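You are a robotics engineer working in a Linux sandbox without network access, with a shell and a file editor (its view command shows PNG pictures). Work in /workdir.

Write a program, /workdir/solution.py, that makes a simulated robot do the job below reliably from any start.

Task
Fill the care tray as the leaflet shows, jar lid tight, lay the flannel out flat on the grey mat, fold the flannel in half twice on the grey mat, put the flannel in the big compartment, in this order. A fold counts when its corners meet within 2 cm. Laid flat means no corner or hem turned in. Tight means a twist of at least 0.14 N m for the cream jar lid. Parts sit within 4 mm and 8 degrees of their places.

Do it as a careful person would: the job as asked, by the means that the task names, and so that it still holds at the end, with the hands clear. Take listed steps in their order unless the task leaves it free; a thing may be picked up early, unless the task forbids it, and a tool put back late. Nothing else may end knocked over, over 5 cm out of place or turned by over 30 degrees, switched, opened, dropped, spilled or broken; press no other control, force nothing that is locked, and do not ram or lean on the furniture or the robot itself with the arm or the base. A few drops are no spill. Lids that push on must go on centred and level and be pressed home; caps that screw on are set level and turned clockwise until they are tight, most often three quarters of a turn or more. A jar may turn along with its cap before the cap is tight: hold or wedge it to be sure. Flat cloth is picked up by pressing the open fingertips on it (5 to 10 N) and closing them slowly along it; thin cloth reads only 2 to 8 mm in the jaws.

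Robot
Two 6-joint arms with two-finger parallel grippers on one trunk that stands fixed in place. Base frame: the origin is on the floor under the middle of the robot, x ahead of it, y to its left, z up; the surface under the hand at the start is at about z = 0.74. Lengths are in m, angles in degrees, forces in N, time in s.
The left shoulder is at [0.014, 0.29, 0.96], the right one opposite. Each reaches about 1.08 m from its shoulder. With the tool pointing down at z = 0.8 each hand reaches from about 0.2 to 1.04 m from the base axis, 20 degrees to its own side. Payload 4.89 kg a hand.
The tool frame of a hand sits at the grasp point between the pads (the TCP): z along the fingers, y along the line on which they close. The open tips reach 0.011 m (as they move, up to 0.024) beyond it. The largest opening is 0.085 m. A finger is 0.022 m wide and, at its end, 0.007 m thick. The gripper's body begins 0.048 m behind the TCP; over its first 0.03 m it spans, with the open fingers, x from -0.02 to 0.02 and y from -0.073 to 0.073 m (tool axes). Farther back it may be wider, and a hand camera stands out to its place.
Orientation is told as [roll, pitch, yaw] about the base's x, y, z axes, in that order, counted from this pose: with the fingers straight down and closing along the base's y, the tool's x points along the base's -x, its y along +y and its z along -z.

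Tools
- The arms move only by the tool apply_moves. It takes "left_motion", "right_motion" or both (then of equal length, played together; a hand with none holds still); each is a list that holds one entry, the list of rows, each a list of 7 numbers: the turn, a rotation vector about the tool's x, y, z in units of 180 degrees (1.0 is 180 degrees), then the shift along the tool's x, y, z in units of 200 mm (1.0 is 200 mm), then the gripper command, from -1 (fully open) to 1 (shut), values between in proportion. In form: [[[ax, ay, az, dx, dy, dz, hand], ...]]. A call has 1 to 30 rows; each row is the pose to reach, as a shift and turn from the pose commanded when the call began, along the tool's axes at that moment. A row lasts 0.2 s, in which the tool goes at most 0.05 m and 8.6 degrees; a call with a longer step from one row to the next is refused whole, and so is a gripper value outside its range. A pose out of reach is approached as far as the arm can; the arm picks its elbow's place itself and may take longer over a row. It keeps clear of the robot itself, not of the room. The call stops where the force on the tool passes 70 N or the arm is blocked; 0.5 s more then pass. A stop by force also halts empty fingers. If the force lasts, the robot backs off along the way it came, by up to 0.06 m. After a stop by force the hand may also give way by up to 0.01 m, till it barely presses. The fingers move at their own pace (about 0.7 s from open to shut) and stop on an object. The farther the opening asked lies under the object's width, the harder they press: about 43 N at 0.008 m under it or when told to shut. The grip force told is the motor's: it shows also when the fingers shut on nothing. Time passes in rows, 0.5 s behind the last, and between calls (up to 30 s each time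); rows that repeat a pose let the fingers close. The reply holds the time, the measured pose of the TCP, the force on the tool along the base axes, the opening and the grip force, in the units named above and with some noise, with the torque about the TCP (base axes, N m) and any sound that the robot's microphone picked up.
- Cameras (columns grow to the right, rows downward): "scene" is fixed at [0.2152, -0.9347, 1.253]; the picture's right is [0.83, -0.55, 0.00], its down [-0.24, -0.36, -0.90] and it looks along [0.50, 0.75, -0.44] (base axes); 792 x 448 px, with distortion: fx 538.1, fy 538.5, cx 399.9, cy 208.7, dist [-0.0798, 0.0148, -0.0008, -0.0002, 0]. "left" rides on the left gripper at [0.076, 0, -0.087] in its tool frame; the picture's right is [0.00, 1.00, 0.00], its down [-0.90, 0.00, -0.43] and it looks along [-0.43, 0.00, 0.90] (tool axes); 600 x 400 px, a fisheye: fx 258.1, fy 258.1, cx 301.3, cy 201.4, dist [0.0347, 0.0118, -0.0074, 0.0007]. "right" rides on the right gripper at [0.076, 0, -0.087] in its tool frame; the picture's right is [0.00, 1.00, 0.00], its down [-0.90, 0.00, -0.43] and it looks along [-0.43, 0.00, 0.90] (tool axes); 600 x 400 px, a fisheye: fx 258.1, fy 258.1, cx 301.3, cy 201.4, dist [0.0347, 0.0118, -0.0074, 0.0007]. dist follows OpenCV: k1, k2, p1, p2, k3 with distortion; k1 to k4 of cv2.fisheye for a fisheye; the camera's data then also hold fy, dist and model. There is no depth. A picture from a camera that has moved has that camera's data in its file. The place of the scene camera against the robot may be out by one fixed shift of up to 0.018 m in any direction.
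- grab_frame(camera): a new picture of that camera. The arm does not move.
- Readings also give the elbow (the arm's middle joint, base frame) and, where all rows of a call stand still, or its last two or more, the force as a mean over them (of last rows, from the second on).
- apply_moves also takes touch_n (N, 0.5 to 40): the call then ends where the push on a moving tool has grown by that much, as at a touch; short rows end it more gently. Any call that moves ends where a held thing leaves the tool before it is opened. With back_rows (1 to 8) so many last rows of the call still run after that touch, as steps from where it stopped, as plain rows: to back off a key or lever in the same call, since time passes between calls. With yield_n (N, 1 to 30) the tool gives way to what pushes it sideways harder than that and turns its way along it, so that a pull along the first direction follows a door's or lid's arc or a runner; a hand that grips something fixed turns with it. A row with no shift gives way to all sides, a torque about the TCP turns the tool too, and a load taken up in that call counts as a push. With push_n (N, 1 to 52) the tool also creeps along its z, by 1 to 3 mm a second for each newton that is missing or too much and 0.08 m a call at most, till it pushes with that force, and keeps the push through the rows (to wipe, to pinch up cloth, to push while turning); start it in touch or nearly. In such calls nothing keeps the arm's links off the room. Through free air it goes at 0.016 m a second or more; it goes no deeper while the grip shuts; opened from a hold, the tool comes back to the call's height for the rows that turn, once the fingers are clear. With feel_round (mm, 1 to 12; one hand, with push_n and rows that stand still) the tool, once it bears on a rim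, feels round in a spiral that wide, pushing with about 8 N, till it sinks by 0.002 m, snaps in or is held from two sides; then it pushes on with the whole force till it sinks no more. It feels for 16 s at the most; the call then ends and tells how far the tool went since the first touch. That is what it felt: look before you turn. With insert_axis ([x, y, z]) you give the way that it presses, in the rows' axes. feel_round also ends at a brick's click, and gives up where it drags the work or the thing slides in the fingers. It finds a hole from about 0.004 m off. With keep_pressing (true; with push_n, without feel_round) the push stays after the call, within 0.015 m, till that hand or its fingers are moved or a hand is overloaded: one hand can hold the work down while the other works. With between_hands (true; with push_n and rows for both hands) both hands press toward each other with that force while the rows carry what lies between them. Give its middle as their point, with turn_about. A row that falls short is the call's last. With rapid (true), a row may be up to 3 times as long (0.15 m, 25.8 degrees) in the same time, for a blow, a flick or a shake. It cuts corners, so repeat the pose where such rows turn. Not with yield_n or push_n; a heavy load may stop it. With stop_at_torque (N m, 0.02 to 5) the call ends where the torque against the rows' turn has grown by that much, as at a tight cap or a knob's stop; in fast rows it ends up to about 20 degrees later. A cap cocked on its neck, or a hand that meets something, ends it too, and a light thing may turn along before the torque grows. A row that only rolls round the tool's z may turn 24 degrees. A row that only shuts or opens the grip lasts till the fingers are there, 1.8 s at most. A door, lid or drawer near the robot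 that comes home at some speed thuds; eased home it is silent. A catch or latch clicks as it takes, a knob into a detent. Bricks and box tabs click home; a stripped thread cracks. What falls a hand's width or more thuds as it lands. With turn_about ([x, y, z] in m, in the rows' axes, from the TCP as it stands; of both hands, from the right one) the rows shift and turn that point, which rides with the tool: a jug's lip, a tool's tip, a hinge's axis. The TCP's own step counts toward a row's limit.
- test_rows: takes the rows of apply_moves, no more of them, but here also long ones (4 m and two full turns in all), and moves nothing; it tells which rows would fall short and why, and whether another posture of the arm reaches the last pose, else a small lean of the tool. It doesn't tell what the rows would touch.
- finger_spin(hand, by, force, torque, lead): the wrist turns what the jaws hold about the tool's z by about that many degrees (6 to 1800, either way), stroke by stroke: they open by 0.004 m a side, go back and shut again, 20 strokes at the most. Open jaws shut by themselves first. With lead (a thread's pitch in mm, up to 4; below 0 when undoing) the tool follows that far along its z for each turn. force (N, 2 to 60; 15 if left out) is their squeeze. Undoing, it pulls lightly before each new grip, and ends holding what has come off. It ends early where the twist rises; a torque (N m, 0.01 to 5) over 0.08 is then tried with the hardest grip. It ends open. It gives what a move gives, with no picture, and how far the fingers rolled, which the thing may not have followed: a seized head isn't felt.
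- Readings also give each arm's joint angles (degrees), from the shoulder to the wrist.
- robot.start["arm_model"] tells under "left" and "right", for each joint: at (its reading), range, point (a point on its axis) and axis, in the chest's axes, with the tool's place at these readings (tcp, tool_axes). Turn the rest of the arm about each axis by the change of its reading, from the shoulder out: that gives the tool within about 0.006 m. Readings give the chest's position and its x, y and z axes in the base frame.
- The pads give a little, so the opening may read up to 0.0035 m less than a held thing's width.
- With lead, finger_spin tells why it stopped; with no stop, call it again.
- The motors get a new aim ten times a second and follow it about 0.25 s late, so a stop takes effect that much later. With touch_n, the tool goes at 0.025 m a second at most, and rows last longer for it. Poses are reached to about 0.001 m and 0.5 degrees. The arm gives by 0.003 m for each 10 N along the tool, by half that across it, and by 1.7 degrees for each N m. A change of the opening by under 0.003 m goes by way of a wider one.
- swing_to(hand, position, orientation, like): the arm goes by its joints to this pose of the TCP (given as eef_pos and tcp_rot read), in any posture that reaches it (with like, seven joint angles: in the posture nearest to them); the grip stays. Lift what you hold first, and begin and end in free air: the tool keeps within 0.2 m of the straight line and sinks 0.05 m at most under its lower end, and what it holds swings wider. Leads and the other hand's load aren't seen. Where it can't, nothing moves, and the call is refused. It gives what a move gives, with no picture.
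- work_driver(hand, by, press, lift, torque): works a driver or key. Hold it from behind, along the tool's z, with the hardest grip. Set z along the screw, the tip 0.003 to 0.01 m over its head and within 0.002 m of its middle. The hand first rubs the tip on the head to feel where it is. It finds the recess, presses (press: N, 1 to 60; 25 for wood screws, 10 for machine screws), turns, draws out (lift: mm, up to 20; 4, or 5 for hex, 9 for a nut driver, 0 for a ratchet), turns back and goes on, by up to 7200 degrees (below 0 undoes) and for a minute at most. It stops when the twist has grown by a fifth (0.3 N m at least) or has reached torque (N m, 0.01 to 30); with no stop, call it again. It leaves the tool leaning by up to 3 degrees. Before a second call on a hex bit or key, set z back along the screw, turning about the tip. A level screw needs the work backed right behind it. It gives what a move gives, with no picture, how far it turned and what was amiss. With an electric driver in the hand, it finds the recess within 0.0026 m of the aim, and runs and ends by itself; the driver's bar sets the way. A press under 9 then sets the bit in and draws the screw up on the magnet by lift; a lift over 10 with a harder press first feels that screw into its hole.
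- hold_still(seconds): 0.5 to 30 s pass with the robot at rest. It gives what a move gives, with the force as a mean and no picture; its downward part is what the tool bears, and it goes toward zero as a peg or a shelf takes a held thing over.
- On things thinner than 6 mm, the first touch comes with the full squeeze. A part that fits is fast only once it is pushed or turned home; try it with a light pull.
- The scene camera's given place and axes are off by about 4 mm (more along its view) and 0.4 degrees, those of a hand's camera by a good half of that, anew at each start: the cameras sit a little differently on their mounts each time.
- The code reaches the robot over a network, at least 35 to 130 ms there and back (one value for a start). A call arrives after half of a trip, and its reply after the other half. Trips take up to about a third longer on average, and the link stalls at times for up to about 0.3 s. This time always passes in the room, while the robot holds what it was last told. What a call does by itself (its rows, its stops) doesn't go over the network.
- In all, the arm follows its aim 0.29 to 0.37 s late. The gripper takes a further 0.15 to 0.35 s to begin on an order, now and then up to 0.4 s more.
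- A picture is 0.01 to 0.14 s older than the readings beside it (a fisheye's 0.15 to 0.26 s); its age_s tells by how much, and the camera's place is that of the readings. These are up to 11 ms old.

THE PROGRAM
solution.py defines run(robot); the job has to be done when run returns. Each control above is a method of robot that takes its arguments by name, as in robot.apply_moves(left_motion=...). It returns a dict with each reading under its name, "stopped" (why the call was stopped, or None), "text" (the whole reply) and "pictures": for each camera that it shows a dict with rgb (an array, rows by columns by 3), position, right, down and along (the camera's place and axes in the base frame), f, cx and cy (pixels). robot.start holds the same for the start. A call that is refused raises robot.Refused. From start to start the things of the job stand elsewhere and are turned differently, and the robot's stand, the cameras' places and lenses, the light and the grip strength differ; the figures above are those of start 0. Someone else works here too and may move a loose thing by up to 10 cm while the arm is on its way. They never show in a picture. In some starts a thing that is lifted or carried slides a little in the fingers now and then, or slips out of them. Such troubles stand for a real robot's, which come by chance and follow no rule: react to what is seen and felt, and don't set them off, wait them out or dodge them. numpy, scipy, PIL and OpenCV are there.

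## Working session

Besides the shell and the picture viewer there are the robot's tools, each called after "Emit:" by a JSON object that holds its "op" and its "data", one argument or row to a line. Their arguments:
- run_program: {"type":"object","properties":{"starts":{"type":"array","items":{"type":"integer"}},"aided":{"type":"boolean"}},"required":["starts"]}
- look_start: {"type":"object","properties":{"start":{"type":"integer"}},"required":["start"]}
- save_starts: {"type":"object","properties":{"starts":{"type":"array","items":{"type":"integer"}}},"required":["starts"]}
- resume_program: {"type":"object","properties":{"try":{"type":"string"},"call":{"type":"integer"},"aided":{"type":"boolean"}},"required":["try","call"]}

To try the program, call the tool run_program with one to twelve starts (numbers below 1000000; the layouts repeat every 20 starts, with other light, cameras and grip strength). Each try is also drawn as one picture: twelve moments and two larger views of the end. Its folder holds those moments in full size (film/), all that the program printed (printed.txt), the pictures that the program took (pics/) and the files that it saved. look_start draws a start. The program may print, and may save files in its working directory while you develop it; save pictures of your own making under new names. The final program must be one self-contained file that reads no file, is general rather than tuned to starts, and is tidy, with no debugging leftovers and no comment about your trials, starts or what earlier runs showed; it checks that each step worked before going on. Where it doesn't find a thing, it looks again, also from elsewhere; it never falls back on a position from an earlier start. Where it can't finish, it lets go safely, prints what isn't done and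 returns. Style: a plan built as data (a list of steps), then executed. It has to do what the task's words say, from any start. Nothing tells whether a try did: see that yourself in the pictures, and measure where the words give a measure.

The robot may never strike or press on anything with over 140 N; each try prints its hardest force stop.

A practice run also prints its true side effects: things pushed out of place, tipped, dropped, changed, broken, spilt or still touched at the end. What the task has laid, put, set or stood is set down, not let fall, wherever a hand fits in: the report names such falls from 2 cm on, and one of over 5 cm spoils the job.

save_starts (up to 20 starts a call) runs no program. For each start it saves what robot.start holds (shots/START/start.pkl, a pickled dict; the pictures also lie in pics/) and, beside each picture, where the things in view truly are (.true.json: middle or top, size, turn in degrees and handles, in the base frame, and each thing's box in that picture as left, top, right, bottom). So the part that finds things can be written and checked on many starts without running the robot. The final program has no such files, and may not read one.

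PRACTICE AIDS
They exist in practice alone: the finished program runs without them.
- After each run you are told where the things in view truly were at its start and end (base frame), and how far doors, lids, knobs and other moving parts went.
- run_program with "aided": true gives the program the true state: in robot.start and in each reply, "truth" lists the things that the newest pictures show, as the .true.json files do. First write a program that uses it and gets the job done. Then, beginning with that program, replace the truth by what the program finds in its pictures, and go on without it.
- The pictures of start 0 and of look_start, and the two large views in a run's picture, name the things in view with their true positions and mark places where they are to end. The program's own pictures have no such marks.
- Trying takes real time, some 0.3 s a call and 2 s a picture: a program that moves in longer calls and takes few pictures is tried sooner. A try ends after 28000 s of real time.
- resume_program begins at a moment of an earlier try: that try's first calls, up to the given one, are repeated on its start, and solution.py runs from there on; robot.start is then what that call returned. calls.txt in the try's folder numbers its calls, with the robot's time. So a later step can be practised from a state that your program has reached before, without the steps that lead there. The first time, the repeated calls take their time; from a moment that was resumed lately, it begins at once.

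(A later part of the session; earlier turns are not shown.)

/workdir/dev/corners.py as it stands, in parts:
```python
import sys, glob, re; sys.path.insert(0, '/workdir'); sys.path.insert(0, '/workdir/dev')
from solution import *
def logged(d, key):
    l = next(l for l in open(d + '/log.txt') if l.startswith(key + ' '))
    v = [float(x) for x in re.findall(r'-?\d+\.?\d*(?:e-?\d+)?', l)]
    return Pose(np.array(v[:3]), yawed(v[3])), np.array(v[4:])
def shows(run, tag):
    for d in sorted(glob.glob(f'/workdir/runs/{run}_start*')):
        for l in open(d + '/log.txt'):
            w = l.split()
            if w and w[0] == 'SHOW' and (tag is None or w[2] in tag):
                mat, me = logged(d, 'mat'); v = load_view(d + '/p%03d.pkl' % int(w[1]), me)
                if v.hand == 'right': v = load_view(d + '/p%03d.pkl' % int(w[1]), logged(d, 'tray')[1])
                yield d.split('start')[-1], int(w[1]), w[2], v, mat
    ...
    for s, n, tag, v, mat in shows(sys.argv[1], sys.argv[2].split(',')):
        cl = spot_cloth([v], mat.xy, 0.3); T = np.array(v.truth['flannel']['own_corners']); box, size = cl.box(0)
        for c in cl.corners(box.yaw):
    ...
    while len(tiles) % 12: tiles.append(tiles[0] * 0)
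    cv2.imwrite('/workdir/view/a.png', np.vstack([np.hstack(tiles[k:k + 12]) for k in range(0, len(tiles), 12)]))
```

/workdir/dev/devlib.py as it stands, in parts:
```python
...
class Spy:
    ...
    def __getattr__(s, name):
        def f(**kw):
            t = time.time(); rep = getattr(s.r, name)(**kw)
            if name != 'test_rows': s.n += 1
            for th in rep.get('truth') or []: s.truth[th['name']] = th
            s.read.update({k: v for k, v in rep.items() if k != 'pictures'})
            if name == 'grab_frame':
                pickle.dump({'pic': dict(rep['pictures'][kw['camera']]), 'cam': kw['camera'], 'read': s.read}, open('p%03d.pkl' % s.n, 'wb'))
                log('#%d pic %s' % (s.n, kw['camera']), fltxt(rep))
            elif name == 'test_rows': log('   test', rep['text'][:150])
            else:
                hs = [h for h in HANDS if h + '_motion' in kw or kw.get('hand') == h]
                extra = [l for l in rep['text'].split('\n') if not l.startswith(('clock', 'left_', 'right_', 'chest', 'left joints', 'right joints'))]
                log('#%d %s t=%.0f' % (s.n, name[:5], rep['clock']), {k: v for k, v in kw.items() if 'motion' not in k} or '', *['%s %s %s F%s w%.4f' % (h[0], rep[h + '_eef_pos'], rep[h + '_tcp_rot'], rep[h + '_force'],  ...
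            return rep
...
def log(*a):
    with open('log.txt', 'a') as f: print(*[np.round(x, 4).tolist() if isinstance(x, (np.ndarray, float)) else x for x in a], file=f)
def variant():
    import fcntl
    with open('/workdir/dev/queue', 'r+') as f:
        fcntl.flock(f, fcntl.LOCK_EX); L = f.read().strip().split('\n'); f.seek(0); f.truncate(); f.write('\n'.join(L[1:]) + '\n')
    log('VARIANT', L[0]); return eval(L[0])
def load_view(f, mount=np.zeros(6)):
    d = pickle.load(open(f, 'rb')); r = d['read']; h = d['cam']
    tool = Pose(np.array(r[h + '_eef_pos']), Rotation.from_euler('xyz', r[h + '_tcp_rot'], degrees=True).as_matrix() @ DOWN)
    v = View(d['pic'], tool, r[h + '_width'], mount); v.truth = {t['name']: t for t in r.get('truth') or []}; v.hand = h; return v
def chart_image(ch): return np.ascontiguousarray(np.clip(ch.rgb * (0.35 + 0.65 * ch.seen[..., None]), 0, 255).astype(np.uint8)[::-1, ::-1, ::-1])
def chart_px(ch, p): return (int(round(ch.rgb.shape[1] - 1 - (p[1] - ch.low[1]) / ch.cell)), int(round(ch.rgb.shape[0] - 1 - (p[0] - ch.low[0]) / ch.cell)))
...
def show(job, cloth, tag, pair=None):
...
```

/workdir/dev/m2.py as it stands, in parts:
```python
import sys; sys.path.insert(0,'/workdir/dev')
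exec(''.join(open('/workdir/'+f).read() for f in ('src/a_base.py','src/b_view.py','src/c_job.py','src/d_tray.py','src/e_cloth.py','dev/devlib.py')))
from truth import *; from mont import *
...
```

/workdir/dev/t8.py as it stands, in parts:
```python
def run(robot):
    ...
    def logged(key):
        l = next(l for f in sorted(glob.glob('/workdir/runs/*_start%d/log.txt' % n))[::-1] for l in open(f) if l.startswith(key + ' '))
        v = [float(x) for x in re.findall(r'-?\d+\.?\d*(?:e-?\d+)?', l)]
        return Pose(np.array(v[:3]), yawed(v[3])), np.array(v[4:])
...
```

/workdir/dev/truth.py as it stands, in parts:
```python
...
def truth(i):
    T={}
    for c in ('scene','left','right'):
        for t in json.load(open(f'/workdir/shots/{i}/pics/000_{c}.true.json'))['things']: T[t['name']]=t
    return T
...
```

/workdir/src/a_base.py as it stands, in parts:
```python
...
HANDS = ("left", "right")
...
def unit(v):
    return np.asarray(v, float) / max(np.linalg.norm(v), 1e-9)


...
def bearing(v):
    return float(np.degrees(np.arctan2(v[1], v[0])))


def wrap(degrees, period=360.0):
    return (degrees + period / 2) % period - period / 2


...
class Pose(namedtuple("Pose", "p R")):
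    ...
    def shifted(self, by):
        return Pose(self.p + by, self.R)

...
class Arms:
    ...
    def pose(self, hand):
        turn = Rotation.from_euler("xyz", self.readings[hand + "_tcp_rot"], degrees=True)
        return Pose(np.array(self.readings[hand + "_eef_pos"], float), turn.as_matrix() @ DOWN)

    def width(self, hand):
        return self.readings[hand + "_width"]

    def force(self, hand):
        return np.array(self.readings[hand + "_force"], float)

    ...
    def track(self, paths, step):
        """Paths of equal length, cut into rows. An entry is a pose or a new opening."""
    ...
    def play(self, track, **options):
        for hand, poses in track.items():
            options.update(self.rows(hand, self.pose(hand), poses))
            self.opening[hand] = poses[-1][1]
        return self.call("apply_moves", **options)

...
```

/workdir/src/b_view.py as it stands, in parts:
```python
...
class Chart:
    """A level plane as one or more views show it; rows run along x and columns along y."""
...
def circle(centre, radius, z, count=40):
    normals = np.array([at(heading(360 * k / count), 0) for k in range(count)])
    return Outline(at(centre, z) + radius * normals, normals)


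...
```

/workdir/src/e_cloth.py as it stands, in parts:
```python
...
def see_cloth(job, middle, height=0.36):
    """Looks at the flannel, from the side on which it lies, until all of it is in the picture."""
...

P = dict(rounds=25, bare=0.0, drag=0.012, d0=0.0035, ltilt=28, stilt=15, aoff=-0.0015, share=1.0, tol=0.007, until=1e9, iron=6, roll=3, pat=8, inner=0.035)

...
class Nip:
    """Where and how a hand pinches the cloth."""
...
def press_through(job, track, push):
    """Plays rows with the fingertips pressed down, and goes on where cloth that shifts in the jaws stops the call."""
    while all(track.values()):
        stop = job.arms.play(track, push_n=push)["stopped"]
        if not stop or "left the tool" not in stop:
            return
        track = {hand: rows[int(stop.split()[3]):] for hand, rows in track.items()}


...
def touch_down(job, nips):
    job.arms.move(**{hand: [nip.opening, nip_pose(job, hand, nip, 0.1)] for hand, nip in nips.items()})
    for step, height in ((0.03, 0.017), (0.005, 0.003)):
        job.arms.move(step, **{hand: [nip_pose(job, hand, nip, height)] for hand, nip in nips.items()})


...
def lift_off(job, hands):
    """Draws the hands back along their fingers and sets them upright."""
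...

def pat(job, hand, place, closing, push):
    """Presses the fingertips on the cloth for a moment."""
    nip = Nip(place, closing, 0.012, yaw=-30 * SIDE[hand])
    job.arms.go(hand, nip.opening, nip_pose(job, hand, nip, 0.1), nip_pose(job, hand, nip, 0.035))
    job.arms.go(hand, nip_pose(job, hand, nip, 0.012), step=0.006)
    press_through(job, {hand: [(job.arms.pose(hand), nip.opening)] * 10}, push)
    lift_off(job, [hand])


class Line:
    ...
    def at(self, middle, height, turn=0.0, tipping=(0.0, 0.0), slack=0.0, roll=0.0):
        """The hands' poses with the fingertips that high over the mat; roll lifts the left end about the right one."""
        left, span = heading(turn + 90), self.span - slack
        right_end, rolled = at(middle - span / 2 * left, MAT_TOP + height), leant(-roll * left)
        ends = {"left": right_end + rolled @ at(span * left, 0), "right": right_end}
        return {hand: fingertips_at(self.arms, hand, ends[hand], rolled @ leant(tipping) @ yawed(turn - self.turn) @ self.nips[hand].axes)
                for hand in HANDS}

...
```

```bash
cd /workdir && cat > dev/fold2.py <<'E'
import sys, os; sys.path.insert(0,'/workdir/dev')
from corners import *
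# usage: fold2.py TAG cols RUN...   enhanced close-ups
def mats(d):
    s=d.split('start')[-1]
    for dd in [d]+sorted(glob.glob('/workdir/runs/*_start'+s))[::-1]:
        if dd<=d:
            try: return logged(dd,'mat')[1], logged(dd,'tray')[1]
            except Exception: pass
tiles=[]; N=int(sys.argv[2]); S=1920//N
for r in sys.argv[3:]:
  for d in sorted(glob.glob(f'/workdir/runs/{r}_start*')):
    last=None
    for l in open(d+'/log.txt'):
        w=l.split()
        if w and w[0]=='SHOW':
            if w[2] in sys.argv[1].split(',') and (w[2]!=last or len(sys.argv[1].split(','))>1):
                me=mats(d); f=d+'/p%03d.pkl'%int(w[1]); v=load_view(f,me[0])
                if v.hand=='right': v=load_view(f,me[1])
                T=np.array(v.truth['flannel']['own_corners']); m=np.array(v.truth['flannel']['centre'][:2]); gap=np.linalg.norm(T[:,None]-T[None],axis=-1).max()
                R=0.105 if w[2]!='fold1' else 0.16
                if gap<0.06 or w[2]=='fold1':
                    ch=Chart([v],m-R,m+R+0.002,0.748,2*R/S); im=chart_image(ch)[:S,:S].copy()
                    g=im.astype(np.float32); y=(g[...,2]>g[...,0]*1.5).astype(np.float32)[...,None]; b=cv2.GaussianBlur(g*y,(0,0),12)/(cv2.GaussianBlur(y,(0,0),12)[...,None]+1e-3)
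                    g=np.clip(np.where(y>0,(g-b)*3+b*0.9,g),0,255).astype(np.uint8)
                    for k,t in enumerate(T): cv2.circle(g,chart_px(ch,t),2,(0,0,255),-1)
                    cv2.putText(g,'%s %s %s'%(d[14:].replace('_start',':'),w[2][:2],' '.join(w[w.index('gap')+1:w.index('FL')])),(3,S-5),0,0.5,(255,255,255),1); tiles.append(g)
            last=w[2]
while len(tiles)%N: tiles.append(tiles[0]*0)
cv2.imwrite('/workdir/view/a.png',np.vstack([np.hstack(tiles[k:k+N]) for k in range(0,len(tiles),N)]))
E
python3 dev/fold2.py fold2 9 031 032 034 035 036 037 038 039 040 041 042 043 046 047 050
```

```text
(no output)
```

View /workdir/view/a.png

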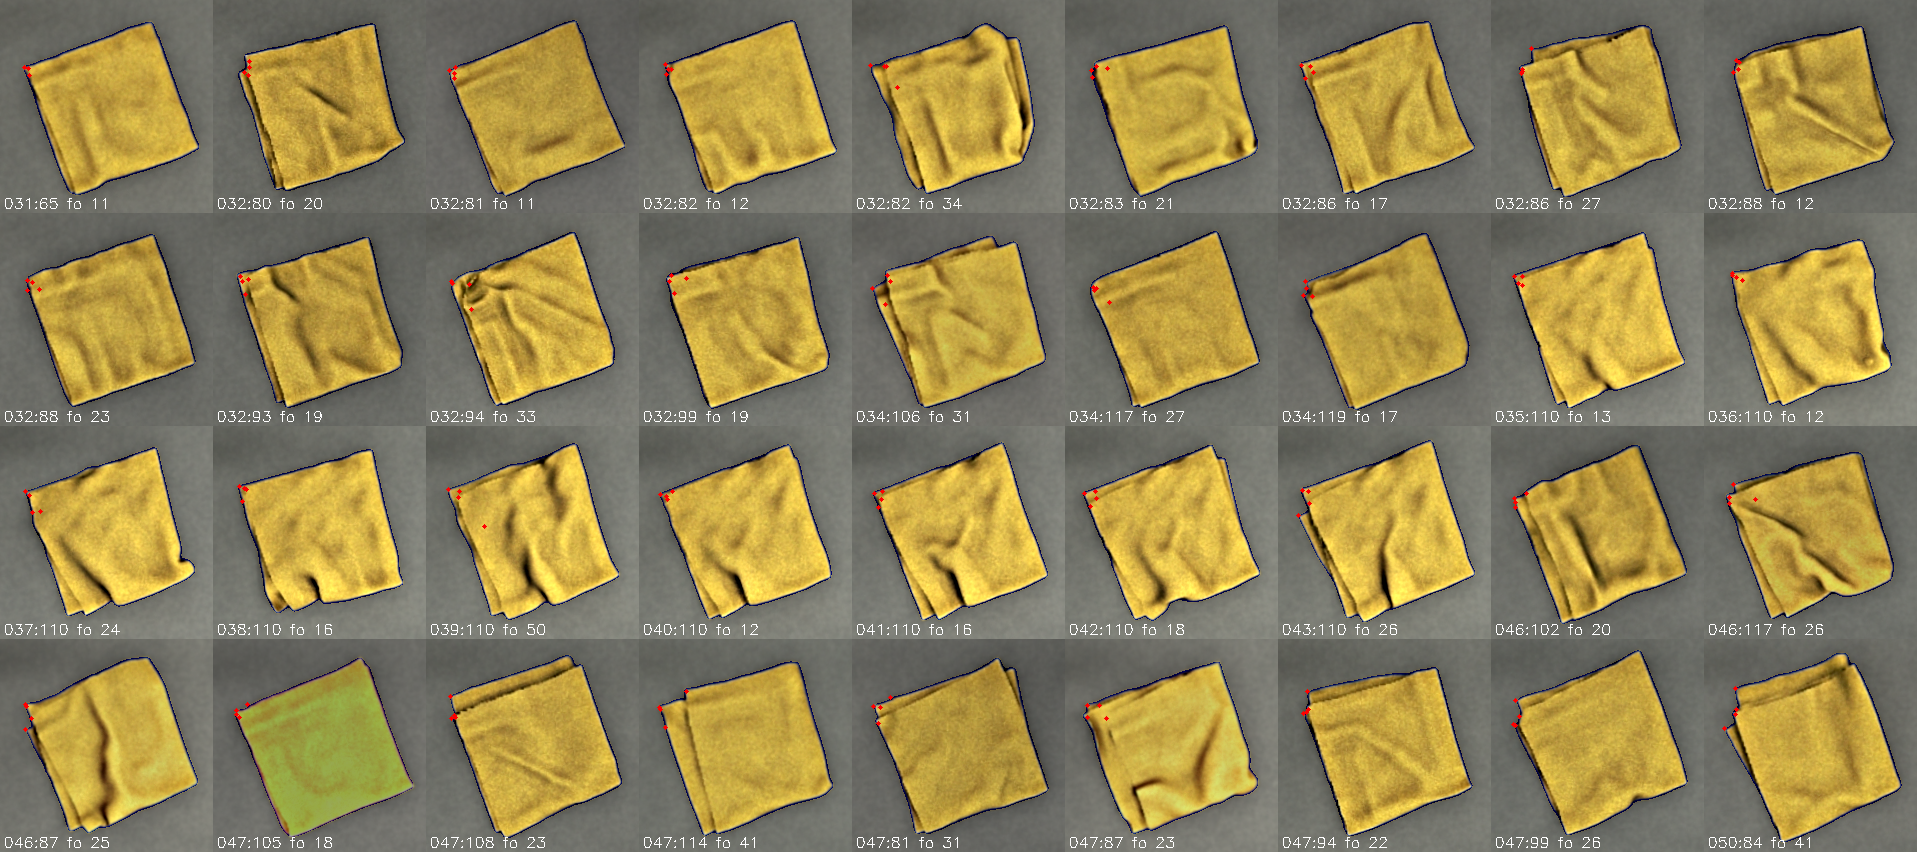

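```bash
cd /workdir && sed -n '/^def hang_in_half/,/^def stow/p' dev/e_cloth_032.py; sed -n '/^def nip_pose/,/^def lift_off/p' dev/e_cloth_032.py; for r in 032 034 046 047; do for d in runs/${r}_*; do awk -v d=$d '/SHOW.*fold1/{f=1} f&&/push_n/{c++; if($0~/left the tool/) s=s" STOP"} f&&/SHOW.*fold2/{print d, c, s, $6, $7; exit}' $d/log.txt; done; done
```

```text
def hang_in_half(job, nips, turn, way, end, end_height):
    """Lifts the cloth by two nips, so that it hangs in half, and lays it down so; the leading half ends underneath."""
    line = Line(job, nips)
    if not pinch(job, nips):
        raise Trouble("the flannel was not caught")
    high, start = CLOTH / 2 + 0.017, end - 0.18 * way
    line.move(0.02, *(line.at(line.middle + share * (start - line.middle), high, line.turn + share * (turn - line.turn))
                      for share in np.linspace(0, 1, 8)))
    log("HANG", job.arms.width("left"), job.arms.width("right"))
    line.move(0.015, line.at(start + 0.015 * way, high - 0.037, turn), line.at(end - 0.04 * way, 0.027, turn, 20 * way),
              line.at(end, end_height, turn, 20 * way))
    let_go(job, HANDS, 0.015 * way)
    return see_cloth(job, end - 0.06 * way, 0.28)


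def fold_once(job):
    """Folds the square by the middles of its side hems, with the lower half a little longer so that it can be caught."""
    cloth = see_cloth(job, job.cloth.middle, 0.33)
    box, _ = cloth.box(job.mat.yaw)
    forward, left = box.R[:2, 0], box.R[:2, 1]
    near_right, near_left, far_left, far_right = cloth.corners(box.yaw)
    nips = {}
    for hand, far, near in (("left", far_left, near_left), ("right", far_right, near_right)):
        inward = -SIDE[hand] * left
        nips[hand] = Nip(cloth.edge_at((far + near - P["bare"] * forward) / 2, inward) + 0.014 * inward, forward, 0.034)
    way = heading(SPINE - 90)
    cloth = hang_in_half(job, nips, SPINE - 90, way, job.mat.xy + (-0.01, 0) + 0.055 * way, 0.007)
    show(job, cloth, "fold1")
    _, size = cloth.box(SPINE)
    if np.abs(size - (CLOTH, CLOTH / 2)).max() > 0.02:
        raise Trouble("the first fold is not neat")


def fold_again(job):
    """Folds the strip by its middle; at its open side the left hand slides the upper layer back to catch the lower one too."""
    cloth = job.cloth
    box, _ = cloth.box(SPINE)
    along, left = box.R[:2, 0], box.R[:2, 1]
    middle = box.xy + P["aoff"] * along
    nips = {"left": Nip(cloth.edge_at(middle, -left) - (0.002 + P["drag"]) * left, along, 0.034, tipping=P["ltilt"] * left, slide=P["drag"]),
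            "right": Nip(cloth.edge_at(middle, left) + 0.012 * left, along, 0.034, tipping=-15 * left)}
    cloth = hang_in_half(job, nips, box.yaw, -along, job.mat.xy - 0.07 * along, 0.014)
    show(job, cloth, "fold2")
    _, size = cloth.box(SPINE)
    if np.abs(size - CLOTH / 2).max() > 0.015:
        raise Trouble("the second fold is not neat")


def pinch_layers(job, hand, edge, inward, yaw):
    """Gathers all layers at an edge: the first nip bares the lowest layer, and the second takes it along."""
    def nip(outer, inner, tilt):
        return {hand: Nip(edge + inward * (outer + inner) / 2, inward, inner - outer, 0.5, -tilt * inward, yaw)}

    pinch(job, nip(-0.004, 0.033, 0), until=0.017)
    job.arms.go(hand, job.arms.pose(hand).shifted(0.008 * UP))
    if not pinch(job, nip(0.007, 0.035, 1.5), hover=0.01):
        raise Trouble("the folded flannel was not caught")


def stow(job):
def nip_pose(job, hand, nip, height, slid=0.0, tipped=0.0):
    """The tool pose for a nip, that high over the ground and so far on with its slide and its lean."""
    xy = nip.xy + (1 - slid) * nip.slide * unit(nip.tipping)
    axes = leant((tipped - 1) * bool(nip.slide) * np.array(nip.tipping)) @ nip.axes
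    return fingertips_at(job.arms, hand, at(xy, ground(job, nip.xy) + 0.011 * abs(nip.axes[2, 0]) + height), axes)


def touch_down(job, nips, hover=0.1):
    job.arms.move(**{hand: [nip.opening, nip_pose(job, hand, nip, hover)] for hand, nip in nips.items()})
    for step, height in ((0.03, min(hover, 0.017)), (0.005, 0.003)):
        job.arms.move(step, **{hand: [nip_pose(job, hand, nip, height)] for hand, nip in nips.items()})


def pinch(job, nips, until=SHUT, hover=0.1):
    """Presses the fingertips on the cloth and shuts them; tells whether every hand has caught it."""
    touch_down(job, nips, hover)
    stages = [(0, 0)] * 3
    if any(nip.slide for nip in nips.values()):
        stages += [(k / 4, 0) for k in (0, 1, 2, 3, 4, 4)] + [(1, k / 3) for k in (1, 2, 3, 3, 3)]
    count = int((min(nip.opening for nip in nips.values()) - until) / 0.0033) + 1
    track = {}
    for hand, nip in nips.items():
        poses = [nip_pose(job, hand, nip, 0.003, *stage) for stage in stages]
        track[hand] = [(pose, nip.opening) for pose in poses]
        track[hand] += [(poses[-1].shifted(at(nip.closing, 0) * nip.sweep * (nip.opening - opening)), opening)
                        for opening in [*np.linspace(nip.opening, until, count), until]]
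    press_through(job, track, 8)
    return all(holding_cloth(job, hand) for hand in nips)


def lift_off(job, hands):
runs/032_start80 1  gap 20
runs/032_start81 2  STOP gap 11
runs/032_start82 1  gap 12
runs/032_start83 1  gap 21
runs/032_start86 1  gap 17
runs/032_start88 1  gap 12
runs/032_start93 1  gap 19
runs/032_start94 1  gap 33
runs/032_start99 1  gap 19
runs/034_start102 1  gap 127
runs/034_start106 1  gap 31
runs/034_start108 1  gap 106
runs/034_start110 1  gap 106
runs/034_start117 1  gap 27
runs/034_start119 1  gap 17
runs/046_start102 1  gap 20
runs/046_start117 1  gap 26
runs/046_start87 1  gap 25
runs/047_start105 1  gap 18
runs/047_start108 2  STOP gap 23
runs/047_start114 1  gap 41
runs/047_start81 1  gap 31
runs/047_start84 1  gap 138
runs/047_start87 2  STOP gap 23
runs/047_start90 1  gap 145
runs/047_start94 1  gap 22
runs/047_start99 2  gap 26
```

```bash
cd /workdir && grep -h "push_n.*left the tool" runs/0{30,32,34,46,47}_*/log.txt | cut -c1-230 | head -30; grep -h "push_n" runs/0{30,32,34,46,47}_*/log.txt | wc -l
```

```text
#114 apply t=275 {'push_n': 8} l [0.6148, 0.1675, 0.7679] [0.3, 0.1, -89.8] F[-1.8, -0.6, 1.2] w0.0033 r [0.6125, -0.067, 0.7678] [-0.4, 0.2, 89.7] F[-0.2, 0.6, 1.4] w0.0028 stopped in row 13 (left hand): the held thing left the t
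#196 apply t=489 {'push_n': 8} l [0.5898, 0.3051, 0.7651] [0.8, -0.2, -108.7] F[-0.7, 0.4, 3.6] w0.0144 r [0.5196, 0.0836, 0.7673] [-1.0, -0.1, 71.1] F[2.2, -1.4, 3.5] w0.0247 stopped in row 7 (right hand): the held thing left the
#197 apply t=491 {'push_n': 8} l [0.5889, 0.3055, 0.7654] [0.2, -0.1, -108.7] F[0.4, 0.3, 1.4] w0.0084 r [0.5169, 0.0847, 0.7677] [0.3, -0.3, 71.1] F[-1.3, 0.1, 1.4] w0.0071 stopped in row 5 (right hand): the held thing left the t
#55 apply t=136 {'push_n': 8} l [0.7703, 0.2776, 0.7693] [0.4, 0.0, -90.3] F[-0.4, 0.2, 2.7] w0.0042 r [0.7766, 0.0394, 0.768] [0.1, 0.0, 89.8] F[0.3, -0.6, 1.7] w0.0032 stopped in row 13 (right hand): the held thing left the tool
#122 apply t=328 {'push_n': 8} l [0.8311, 0.1662, 0.7675] [-0.4, -0.1, -90.4] F[1.1, 0.2, 1.9] w0.0208 r [0.8254, -0.0884, 0.7675] [0.7, 0.1, 89.9] F[-1.2, -0.2, 4.3] w0.0110 stopped in row 8 (left hand): the held thing left the t
#156 apply t=407 {'push_n': 8} l [0.6705, 0.361, 0.7656] [0.3, 0.2, -104.8] F[-0.5, -0.1, 0.7] w0.0028 r [0.6147, 0.127, 0.768] [-0.5, -0.4, 75.5] F[-1.1, -0.1, 1.3] w0.0040 stopped in row 13 (right hand): the held thing left the 
#246 apply t=656 {'push_n': 8} l [0.69, 0.2119, 0.7698] [0.2, -24.8, -71.0] F[0.0, 0.1, 2.4] w0.0028 r [0.7312, 0.0965, 0.7695] [-0.2, -14.7, 108.9] F[0.2, 0.0, 1.8] w0.0049 stopped in row 13 (left hand): the held thing left the t
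#42 apply t=88 {'push_n': 8} l [0.7185, 0.2548, 0.7638] [0.0, 0.0, -107.9] F[0.3, 0.2, 1.5] w0.0240 r [0.6562, 0.039, 0.7673] [-0.4, 0.2, 71.9] F[0.5, -0.1, 1.0] w0.0239 stopped in row 7 (right hand): the held thing left the tool;
#187 apply t=483 {'push_n': 8} l [0.6886, 0.2486, 0.7679] [0.7, -0.1, -87.0] F[0.6, 0.3, 2.9] w0.0229 r [0.6977, 0.0134, 0.7674] [-1.2, 0.0, 93.0] F[0.4, 0.3, 1.5] w0.0236 stopped in row 7 (right hand): the held thing left the too
#237 apply t=645 {'push_n': 8} l [0.7552, 0.2105, 0.7674] [0.1, 0.2, -89.7] F[-0.3, -0.2, 1.4] w0.0263 r [0.7547, -0.0211, 0.7673] [-0.1, 0.4, 90.2] F[0.6, -0.4, 0.8] w0.0277 stopped in row 6 (right hand): the held thing left the 
#56 apply t=130 {'push_n': 8} l [0.7424, 0.4212, 0.7663] [0.5, 0.0, -132.6] F[0.7, 1.3, 2.2] w0.0228 r [0.592, 0.2594, 0.7671] [-0.6, 0.1, 47.6] F[1.6, -2.9, 4.7] w0.0243 stopped in row 7 (right hand): the held thing left the tool
#126 apply t=315 {'push_n': 8} l [0.6561, 0.316, 0.7674] [0.2, 0.0, -89.4] F[0.3, -0.8, 2.1] w0.0262 r [0.6582, 0.0832, 0.7672] [0.0, 0.0, 90.8] F[0.4, -0.2, 2.1] w0.0279 stopped in row 7 (left hand): the held thing left the tool;
#177 apply t=465 {'push_n': 8} l [0.617, 0.4056, 0.7659] [0.0, 0.1, -72.1] F[0.1, -0.4, 1.7] w0.0155 r [0.6907, 0.161, 0.7669] [-0.1, 0.0, 108.2] F[-1.1, -0.9, 2.3] w0.0319 stopped in row 9 (right hand): the held thing left the to
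#178 apply t=467 {'push_n': 8} l [0.6174, 0.4061, 0.7658] [0.0, 0.0, -72.1] F[-0.1, 0.4, 0.6] w0.0022 r [0.6897, 0.1608, 0.7682] [-0.1, 0.1, 108.4] F[-0.8, -0.2, 2.5] w0.0031 stopped in row 4 (right hand): the held thing left the 
#241 apply t=634 {'push_n': 8} l [0.6556, 0.3194, 0.7678] [0.0, 0.0, -89.5] F[-0.3, -0.2, 0.3] w0.0032 r [0.6677, 0.0854, 0.7679] [0.1, 0.0, 90.6] F[-1.1, 0.2, 1.9] w0.0024 stopped in row 13 (left hand): the held thing left the to
#56 apply t=112 {'push_n': 8} l [0.6278, 0.3026, 0.766] [0.3, 0.2, -104.7] F[-0.6, 0.0, 2.8] w0.0092 r [0.5782, 0.0774, 0.7699] [-0.5, -0.5, 75.5] F[-1.5, -0.3, 1.7] w0.0105 stopped in row 11 (right hand): the held thing left the 
#188 apply t=475 {'push_n': 8} l [0.7819, 0.2262, 0.7666] [-0.6, -0.1, -91.0] F[-1.7, -0.1, 2.9] w0.0284 r [0.7862, -0.0209, 0.7657] [0.0, 0.0, 89.1] F[0.1, -0.1, 2.9] w0.0265 stopped in row 6 (right hand): the held thing left the
#116 apply t=281 {'push_n': 8} l [0.5725, 0.2523, 0.7637] [0.0, 0.2, -107.1] F[0.1, 0.5, 2.7] w0.0272 r [0.515, 0.0403, 0.769] [-0.5, -0.4, 73.3] F[0.0, 0.6, 1.5] w0.0271 stopped in row 6 (left hand): the held thing left the tool;
#41 apply t=90 {'push_n': 8} l [0.619, 0.31, 0.7651] [-0.1, -0.2, -69.4] F[0.5, 0.4, 0.4] w0.0095 r [0.706, 0.0648, 0.7676] [0.1, 0.2, 110.9] F[-2.9, 0.3, 2.2] w0.0095 stopped in row 11 (right hand): the held thing left the tool; 
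#120 apply t=310 {'push_n': 8} l [0.6476, 0.1581, 0.7689] [0.0, -17.9, -70.5] F[0.0, 0.1, 1.4] w0.0038 r [0.691, 0.0441, 0.7695] [-0.6, -14.9, 110.1] F[-0.4, -0.1, 2.1] w0.0024 stopped in row 24 (left hand): the held thing left th
#165 apply t=420 {'push_n': 8} l [0.5835, -0.0147, 0.77] [0.1, -0.1, 50.2] F[0.7, -0.9, 1.7] w0.0039 stopped in row 13 (left hand): the held thing left the tool; the commanded pose is now the measured one
#77 apply t=181 {'push_n': 8} l [0.6629, 0.2152, 0.7678] [0.4, -0.1, -88.9] F[0.2, -0.4, 1.7] w0.0038 r [0.6595, -0.0128, 0.768] [-0.2, 0.4, 91.0] F[1.0, 0.7, 1.5] w0.0019 stopped in row 13 (left hand): the held thing left the too
#191 apply t=498 {'push_n': 8} l [0.6449, 0.1553, 0.7692] [0.1, -18.2, -71.0] F[-0.9, 0.2, 0.4] w0.0035 r [0.6854, 0.0432, 0.7695] [-0.6, -15.0, 109.4] F[-0.2, -0.3, 2.2] w0.0038 stopped in row 24 (left hand): the held thing left 
#32 apply t=58 {'push_n': 8} l [0.8244, 0.1773, 0.7661] [0.0, 0.0, -66.0] F[0.8, 0.2, 1.3] w0.0031 stopped in row 13 (left hand): the held thing left the tool; the commanded pose is now the measured one
#193 apply t=516 {'push_n': 8} l [0.832, 0.1561, 0.7687] [-0.2, -0.2, -92.9] F[-1.0, -0.3, 0.5] w0.0160 r [0.8246, -0.0696, 0.7687] [0.1, 0.4, 87.2] F[-0.1, 1.3, 1.5] w0.0131 stopped in row 10 (left hand): the held thing left the 
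#208 apply t=554 {'push_n': 8} l [0.8235, 0.1626, 0.7688] [0.2, 0.1, -89.1] F[0.1, -0.6, 1.2] w0.0134 r [0.8281, -0.0681, 0.7688] [0.6, 0.0, 90.6] F[-0.4, -0.7, 1.1] w0.0130 stopped in row 10 (left hand): the held thing left the t
#79 apply t=201 {'push_n': 8} l [0.6963, 0.2092, 0.7685] [0.9, -18.1, -70.7] F[-0.3, -1.0, 0.7] w0.0273 r [0.7377, 0.093, 0.7692] [-0.8, -14.8, 110.2] F[0.0, 0.1, 1.4] w0.0262 stopped in row 17 (left hand): the held thing left the
#115 apply t=309 {'push_n': 8} l [0.7476, 0.3274, 0.7669] [0.6, -0.4, -97.0] F[2.9, -0.6, 4.9] w0.0248 r [0.7172, 0.0984, 0.7671] [-0.8, 0.2, 82.6] F[2.0, -0.1, 3.1] w0.0250 stopped in row 7 (left hand): the held thing left the to
#58 apply t=124 {'push_n': 8} l [0.7537, 0.157, 0.767] [0.4, -0.5, -140.0] F[-0.4, 0.7, 1.4] w0.0166 r [0.5886, 0.0063, 0.7677] [-0.6, -0.3, 40.0] F[0.9, -0.8, 1.7] w0.0167 stopped in row 9 (left hand): the held thing left the too
#56 apply t=119 {'push_n': 8} l [0.6675, 0.264, 0.7651] [-0.1, -0.2, -78.6] F[0.1, 0.0, 0.7] w0.0349 r [0.7016, 0.0738, 0.769] [0.2, 0.1, 101.8] F[-1.6, 0.8, 4.2] w0.0212 stopped in row 8 (right hand): the held thing left the tool
1129
```

```bash
cd /workdir && python3 - <<'E'
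s=open('src/e_cloth.py').read()
s=s.replace('''def pat(job''','''def draw_under(job, resting, corner, opposite, distance):
    """One hand rests on a corner while the other draws the cloth away from under it, by the opposite corner."""
    pulling, way = next(hand for hand in HANDS if hand != resting), unit(opposite - corner)
    yaw = wrap(bearing(way) - 90, 180)
    nips = {resting: Nip(corner + P["ins"] * way, way, 0.012, yaw=yaw), pulling: Nip(opposite - 0.033 * way, way, 0.012, yaw=yaw)}
    touch_down(job, nips)
    job.arms.play({resting: [(job.arms.pose(resting), 0.012)] * 5}, push_n=P["rest"], keep_pressing=True)
    path = np.r_[0, 0, 0, np.linspace(0, distance, 13), distance]
    press_through(job, {pulling: [(job.arms.pose(pulling).shifted(at(way * step, 0)), 0.012) for step in path]}, 14)
    log("DRAW", job.arms.force(resting), job.arms.force(pulling))
    lift_off(job, HANDS)


def pat(job''')
s=s.replace("P = dict(rounds=25,","P = dict(ins=0.014, rest=2.5, rounds=25,")
s=s.replace('''        track = {hand: rows[int(stop.split()[3]):] for hand, rows in track.items()}''','''        track = {hand: ([(rows[int(stop.split()[3]) - 1][0], job.arms.width(hand))] * 3 + rows[max(int(stop.split()[3]), 4):])
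                 for hand, rows in track.items()}''') if 0 else s
open('src/e_cloth.py','w').write(s)
E
cat > dev/exp.py <<'E'
V = variant(); P.update(V)
def state(tag):
    cloth = see_cloth(job, job.mat.xy, 0.36)
    corners, flaws = cloth.flaws(job.mat.yaw); m = corners + flaws
    T = np.array(robot.truth['flannel']['own_corners']); T = np.array([T[np.linalg.norm(T[:, :2] - c, axis=1).argmin()] for c in corners])
    d = lambda m: np.round(np.linalg.norm(m[:2] - m[2:], axis=1) * 1e3); sd = lambda m: np.round(np.linalg.norm(m - np.roll(m, -1, 0), axis=1) * 1e3)
    show(job, cloth, tag)
    STORY.append('  flaws %s diag %s true %s sides %s true %s z %s' % (np.round(np.linalg.norm(flaws, axis=1) * 1e3), d(m), d(T), sd(m), sd(T), np.round((T[:, 2] - 0.743) * 1e3)))
    return corners
c = state('start')
for k in V['ks']:
    draw_under(job, 'left' if k in (1, 2) else 'right', c[k], c[k - 2], V['d'])
    c = state('drawn%d' % k)
E
printf "dict(ks=(2,0,3,1), d=0.038)\n" > dev/queue; dev/mk t8
```

```text
(no output)
```

Emit:
{"op": "resume_program", "data": {
  "try": "032_start87",
  "call": 71,
  "aided": true
}}

```text
start 87: the program ran to its end; ended at 258 s after 43 calls; force stops 0; side effects: none; picture: runs/051_start87/film.png
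truly, at the start (base frame, m): care tray middle [0.727, -0.146, 0.757], turned 92.0 degrees; black polish tin middle [0.62, -0.344, 0.751], turned -111.0 degrees; brown polish tin middle [0.7, -0.468, 0.751], turned 133.0 degrees; suede block middle [0.858, -0.414, 0.753], turned 148.0 degrees; horsehair brush middle [0.727, -0.334, 0.756], turned -111.0 degrees; shoe cream jar middle [0.792, -0.475, 0.762], turned -89.0 degrees; cream jar lid middle [0.984, -0.24, 0.747], turned 120.0 degrees; flannel middle [0.827, 0.333, 0.757], its own corners [[0.725, 0.353, 0.742], [0.824, 0.304, 0.741], [0.917, 0.271, 0.741], [0.828, 0.426, 0.744]], 24% lying open; grey mat top [0.778, 0.095, 0.742], turned -90.0 degrees; big compartment top [0.799, -0.144, 0.747], turned 92.0 degrees
truly, at the end (base frame, m): care tray middle [0.725, -0.192, 0.756], turned 90.0 degrees; black polish tin middle [0.62, -0.344, 0.751], turned -111.0 degrees; brown polish tin middle [0.7, -0.468, 0.751], turned 133.0 degrees; suede block middle [0.858, -0.414, 0.753], turned 148.0 degrees; horsehair brush middle [0.726, -0.341, 0.756], turned -111.0 degrees; shoe cream jar middle [0.792, -0.475, 0.762], turned -89.0 degrees; cream jar lid middle [0.984, -0.24, 0.747], turned 120.0 degrees; flannel middle [0.763, 0.092, 0.744], its own corners [[0.634, 0.227, 0.743], [0.877, 0.206, 0.743], [0.891, -0.049, 0.749], [0.63, -0.026, 0.743]], 92% lying open; grey mat top [0.778, 0.095, 0.742], turned -90.0 degrees; big compartment top [0.797, -0.192, 0.746], turned 90.0 degrees; leaflet middle [1.047, 0.12, 0.873], turned -90.0 degrees; heel block middle [0.667, -0.603, 0.754], turned -90.0 degrees; heel trim middle [0.751, -0.603, 0.756], turned -90.0 degrees
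start s1.03 o0.98
  flaws [ 2.  1. 18.  3.] diag [370. 377.] true [349. 379.] sides [264. 266. 261. 264.] true [267. 258. 244. 261.] z [0. 0. 0. 6.]
drawn2 s1.02 o0.96
  flaws [6. 2. 7. 5.] diag [379. 358.] true [362. 365.] sides [266. 254. 255. 268.] true [265. 249. 252. 262.] z [0. 0. 0. 6.]
drawn0 s0.93 o0.89
  flaws [ 9.  2. 13.  7.] diag [373. 330.] true [364. 339.] sides [236. 267. 259. 236.] true [247. 252. 253. 242.] z [0. 0. 0. 5.]
drawn3 s1.01 o0.96
  flaws [ 7.  4. 11.  8.] diag [361. 372.] true [356. 371.] sides [261. 268. 260. 248.] true [265. 258. 255. 250.] z [0. 0. 0. 4.]
drawn1 s0.96 o0.92
  flaws [ 4.  6. 10.  2.] diag [345. 368.] true [339. 377.] sides [243. 245. 262. 258.] true [253. 244. 255. 262.] z [0. 0. 0. 6.]
```

```bash
cd /workdir; grep DRAW runs/051*/log.txt
```

```text
DRAW [-0.8, 0.5, 1.4] [7.4, 6.4, 13.8]
DRAW [0.4, 0.3, 2.4] [-9.3, -7.7, 14.8]
DRAW [-0.6, 0.2, 2.7] [6.4, -6.6, 13.3]
DRAW [0.8, 0.8, 3.5] [-7.5, 7.7, 13.4]
```

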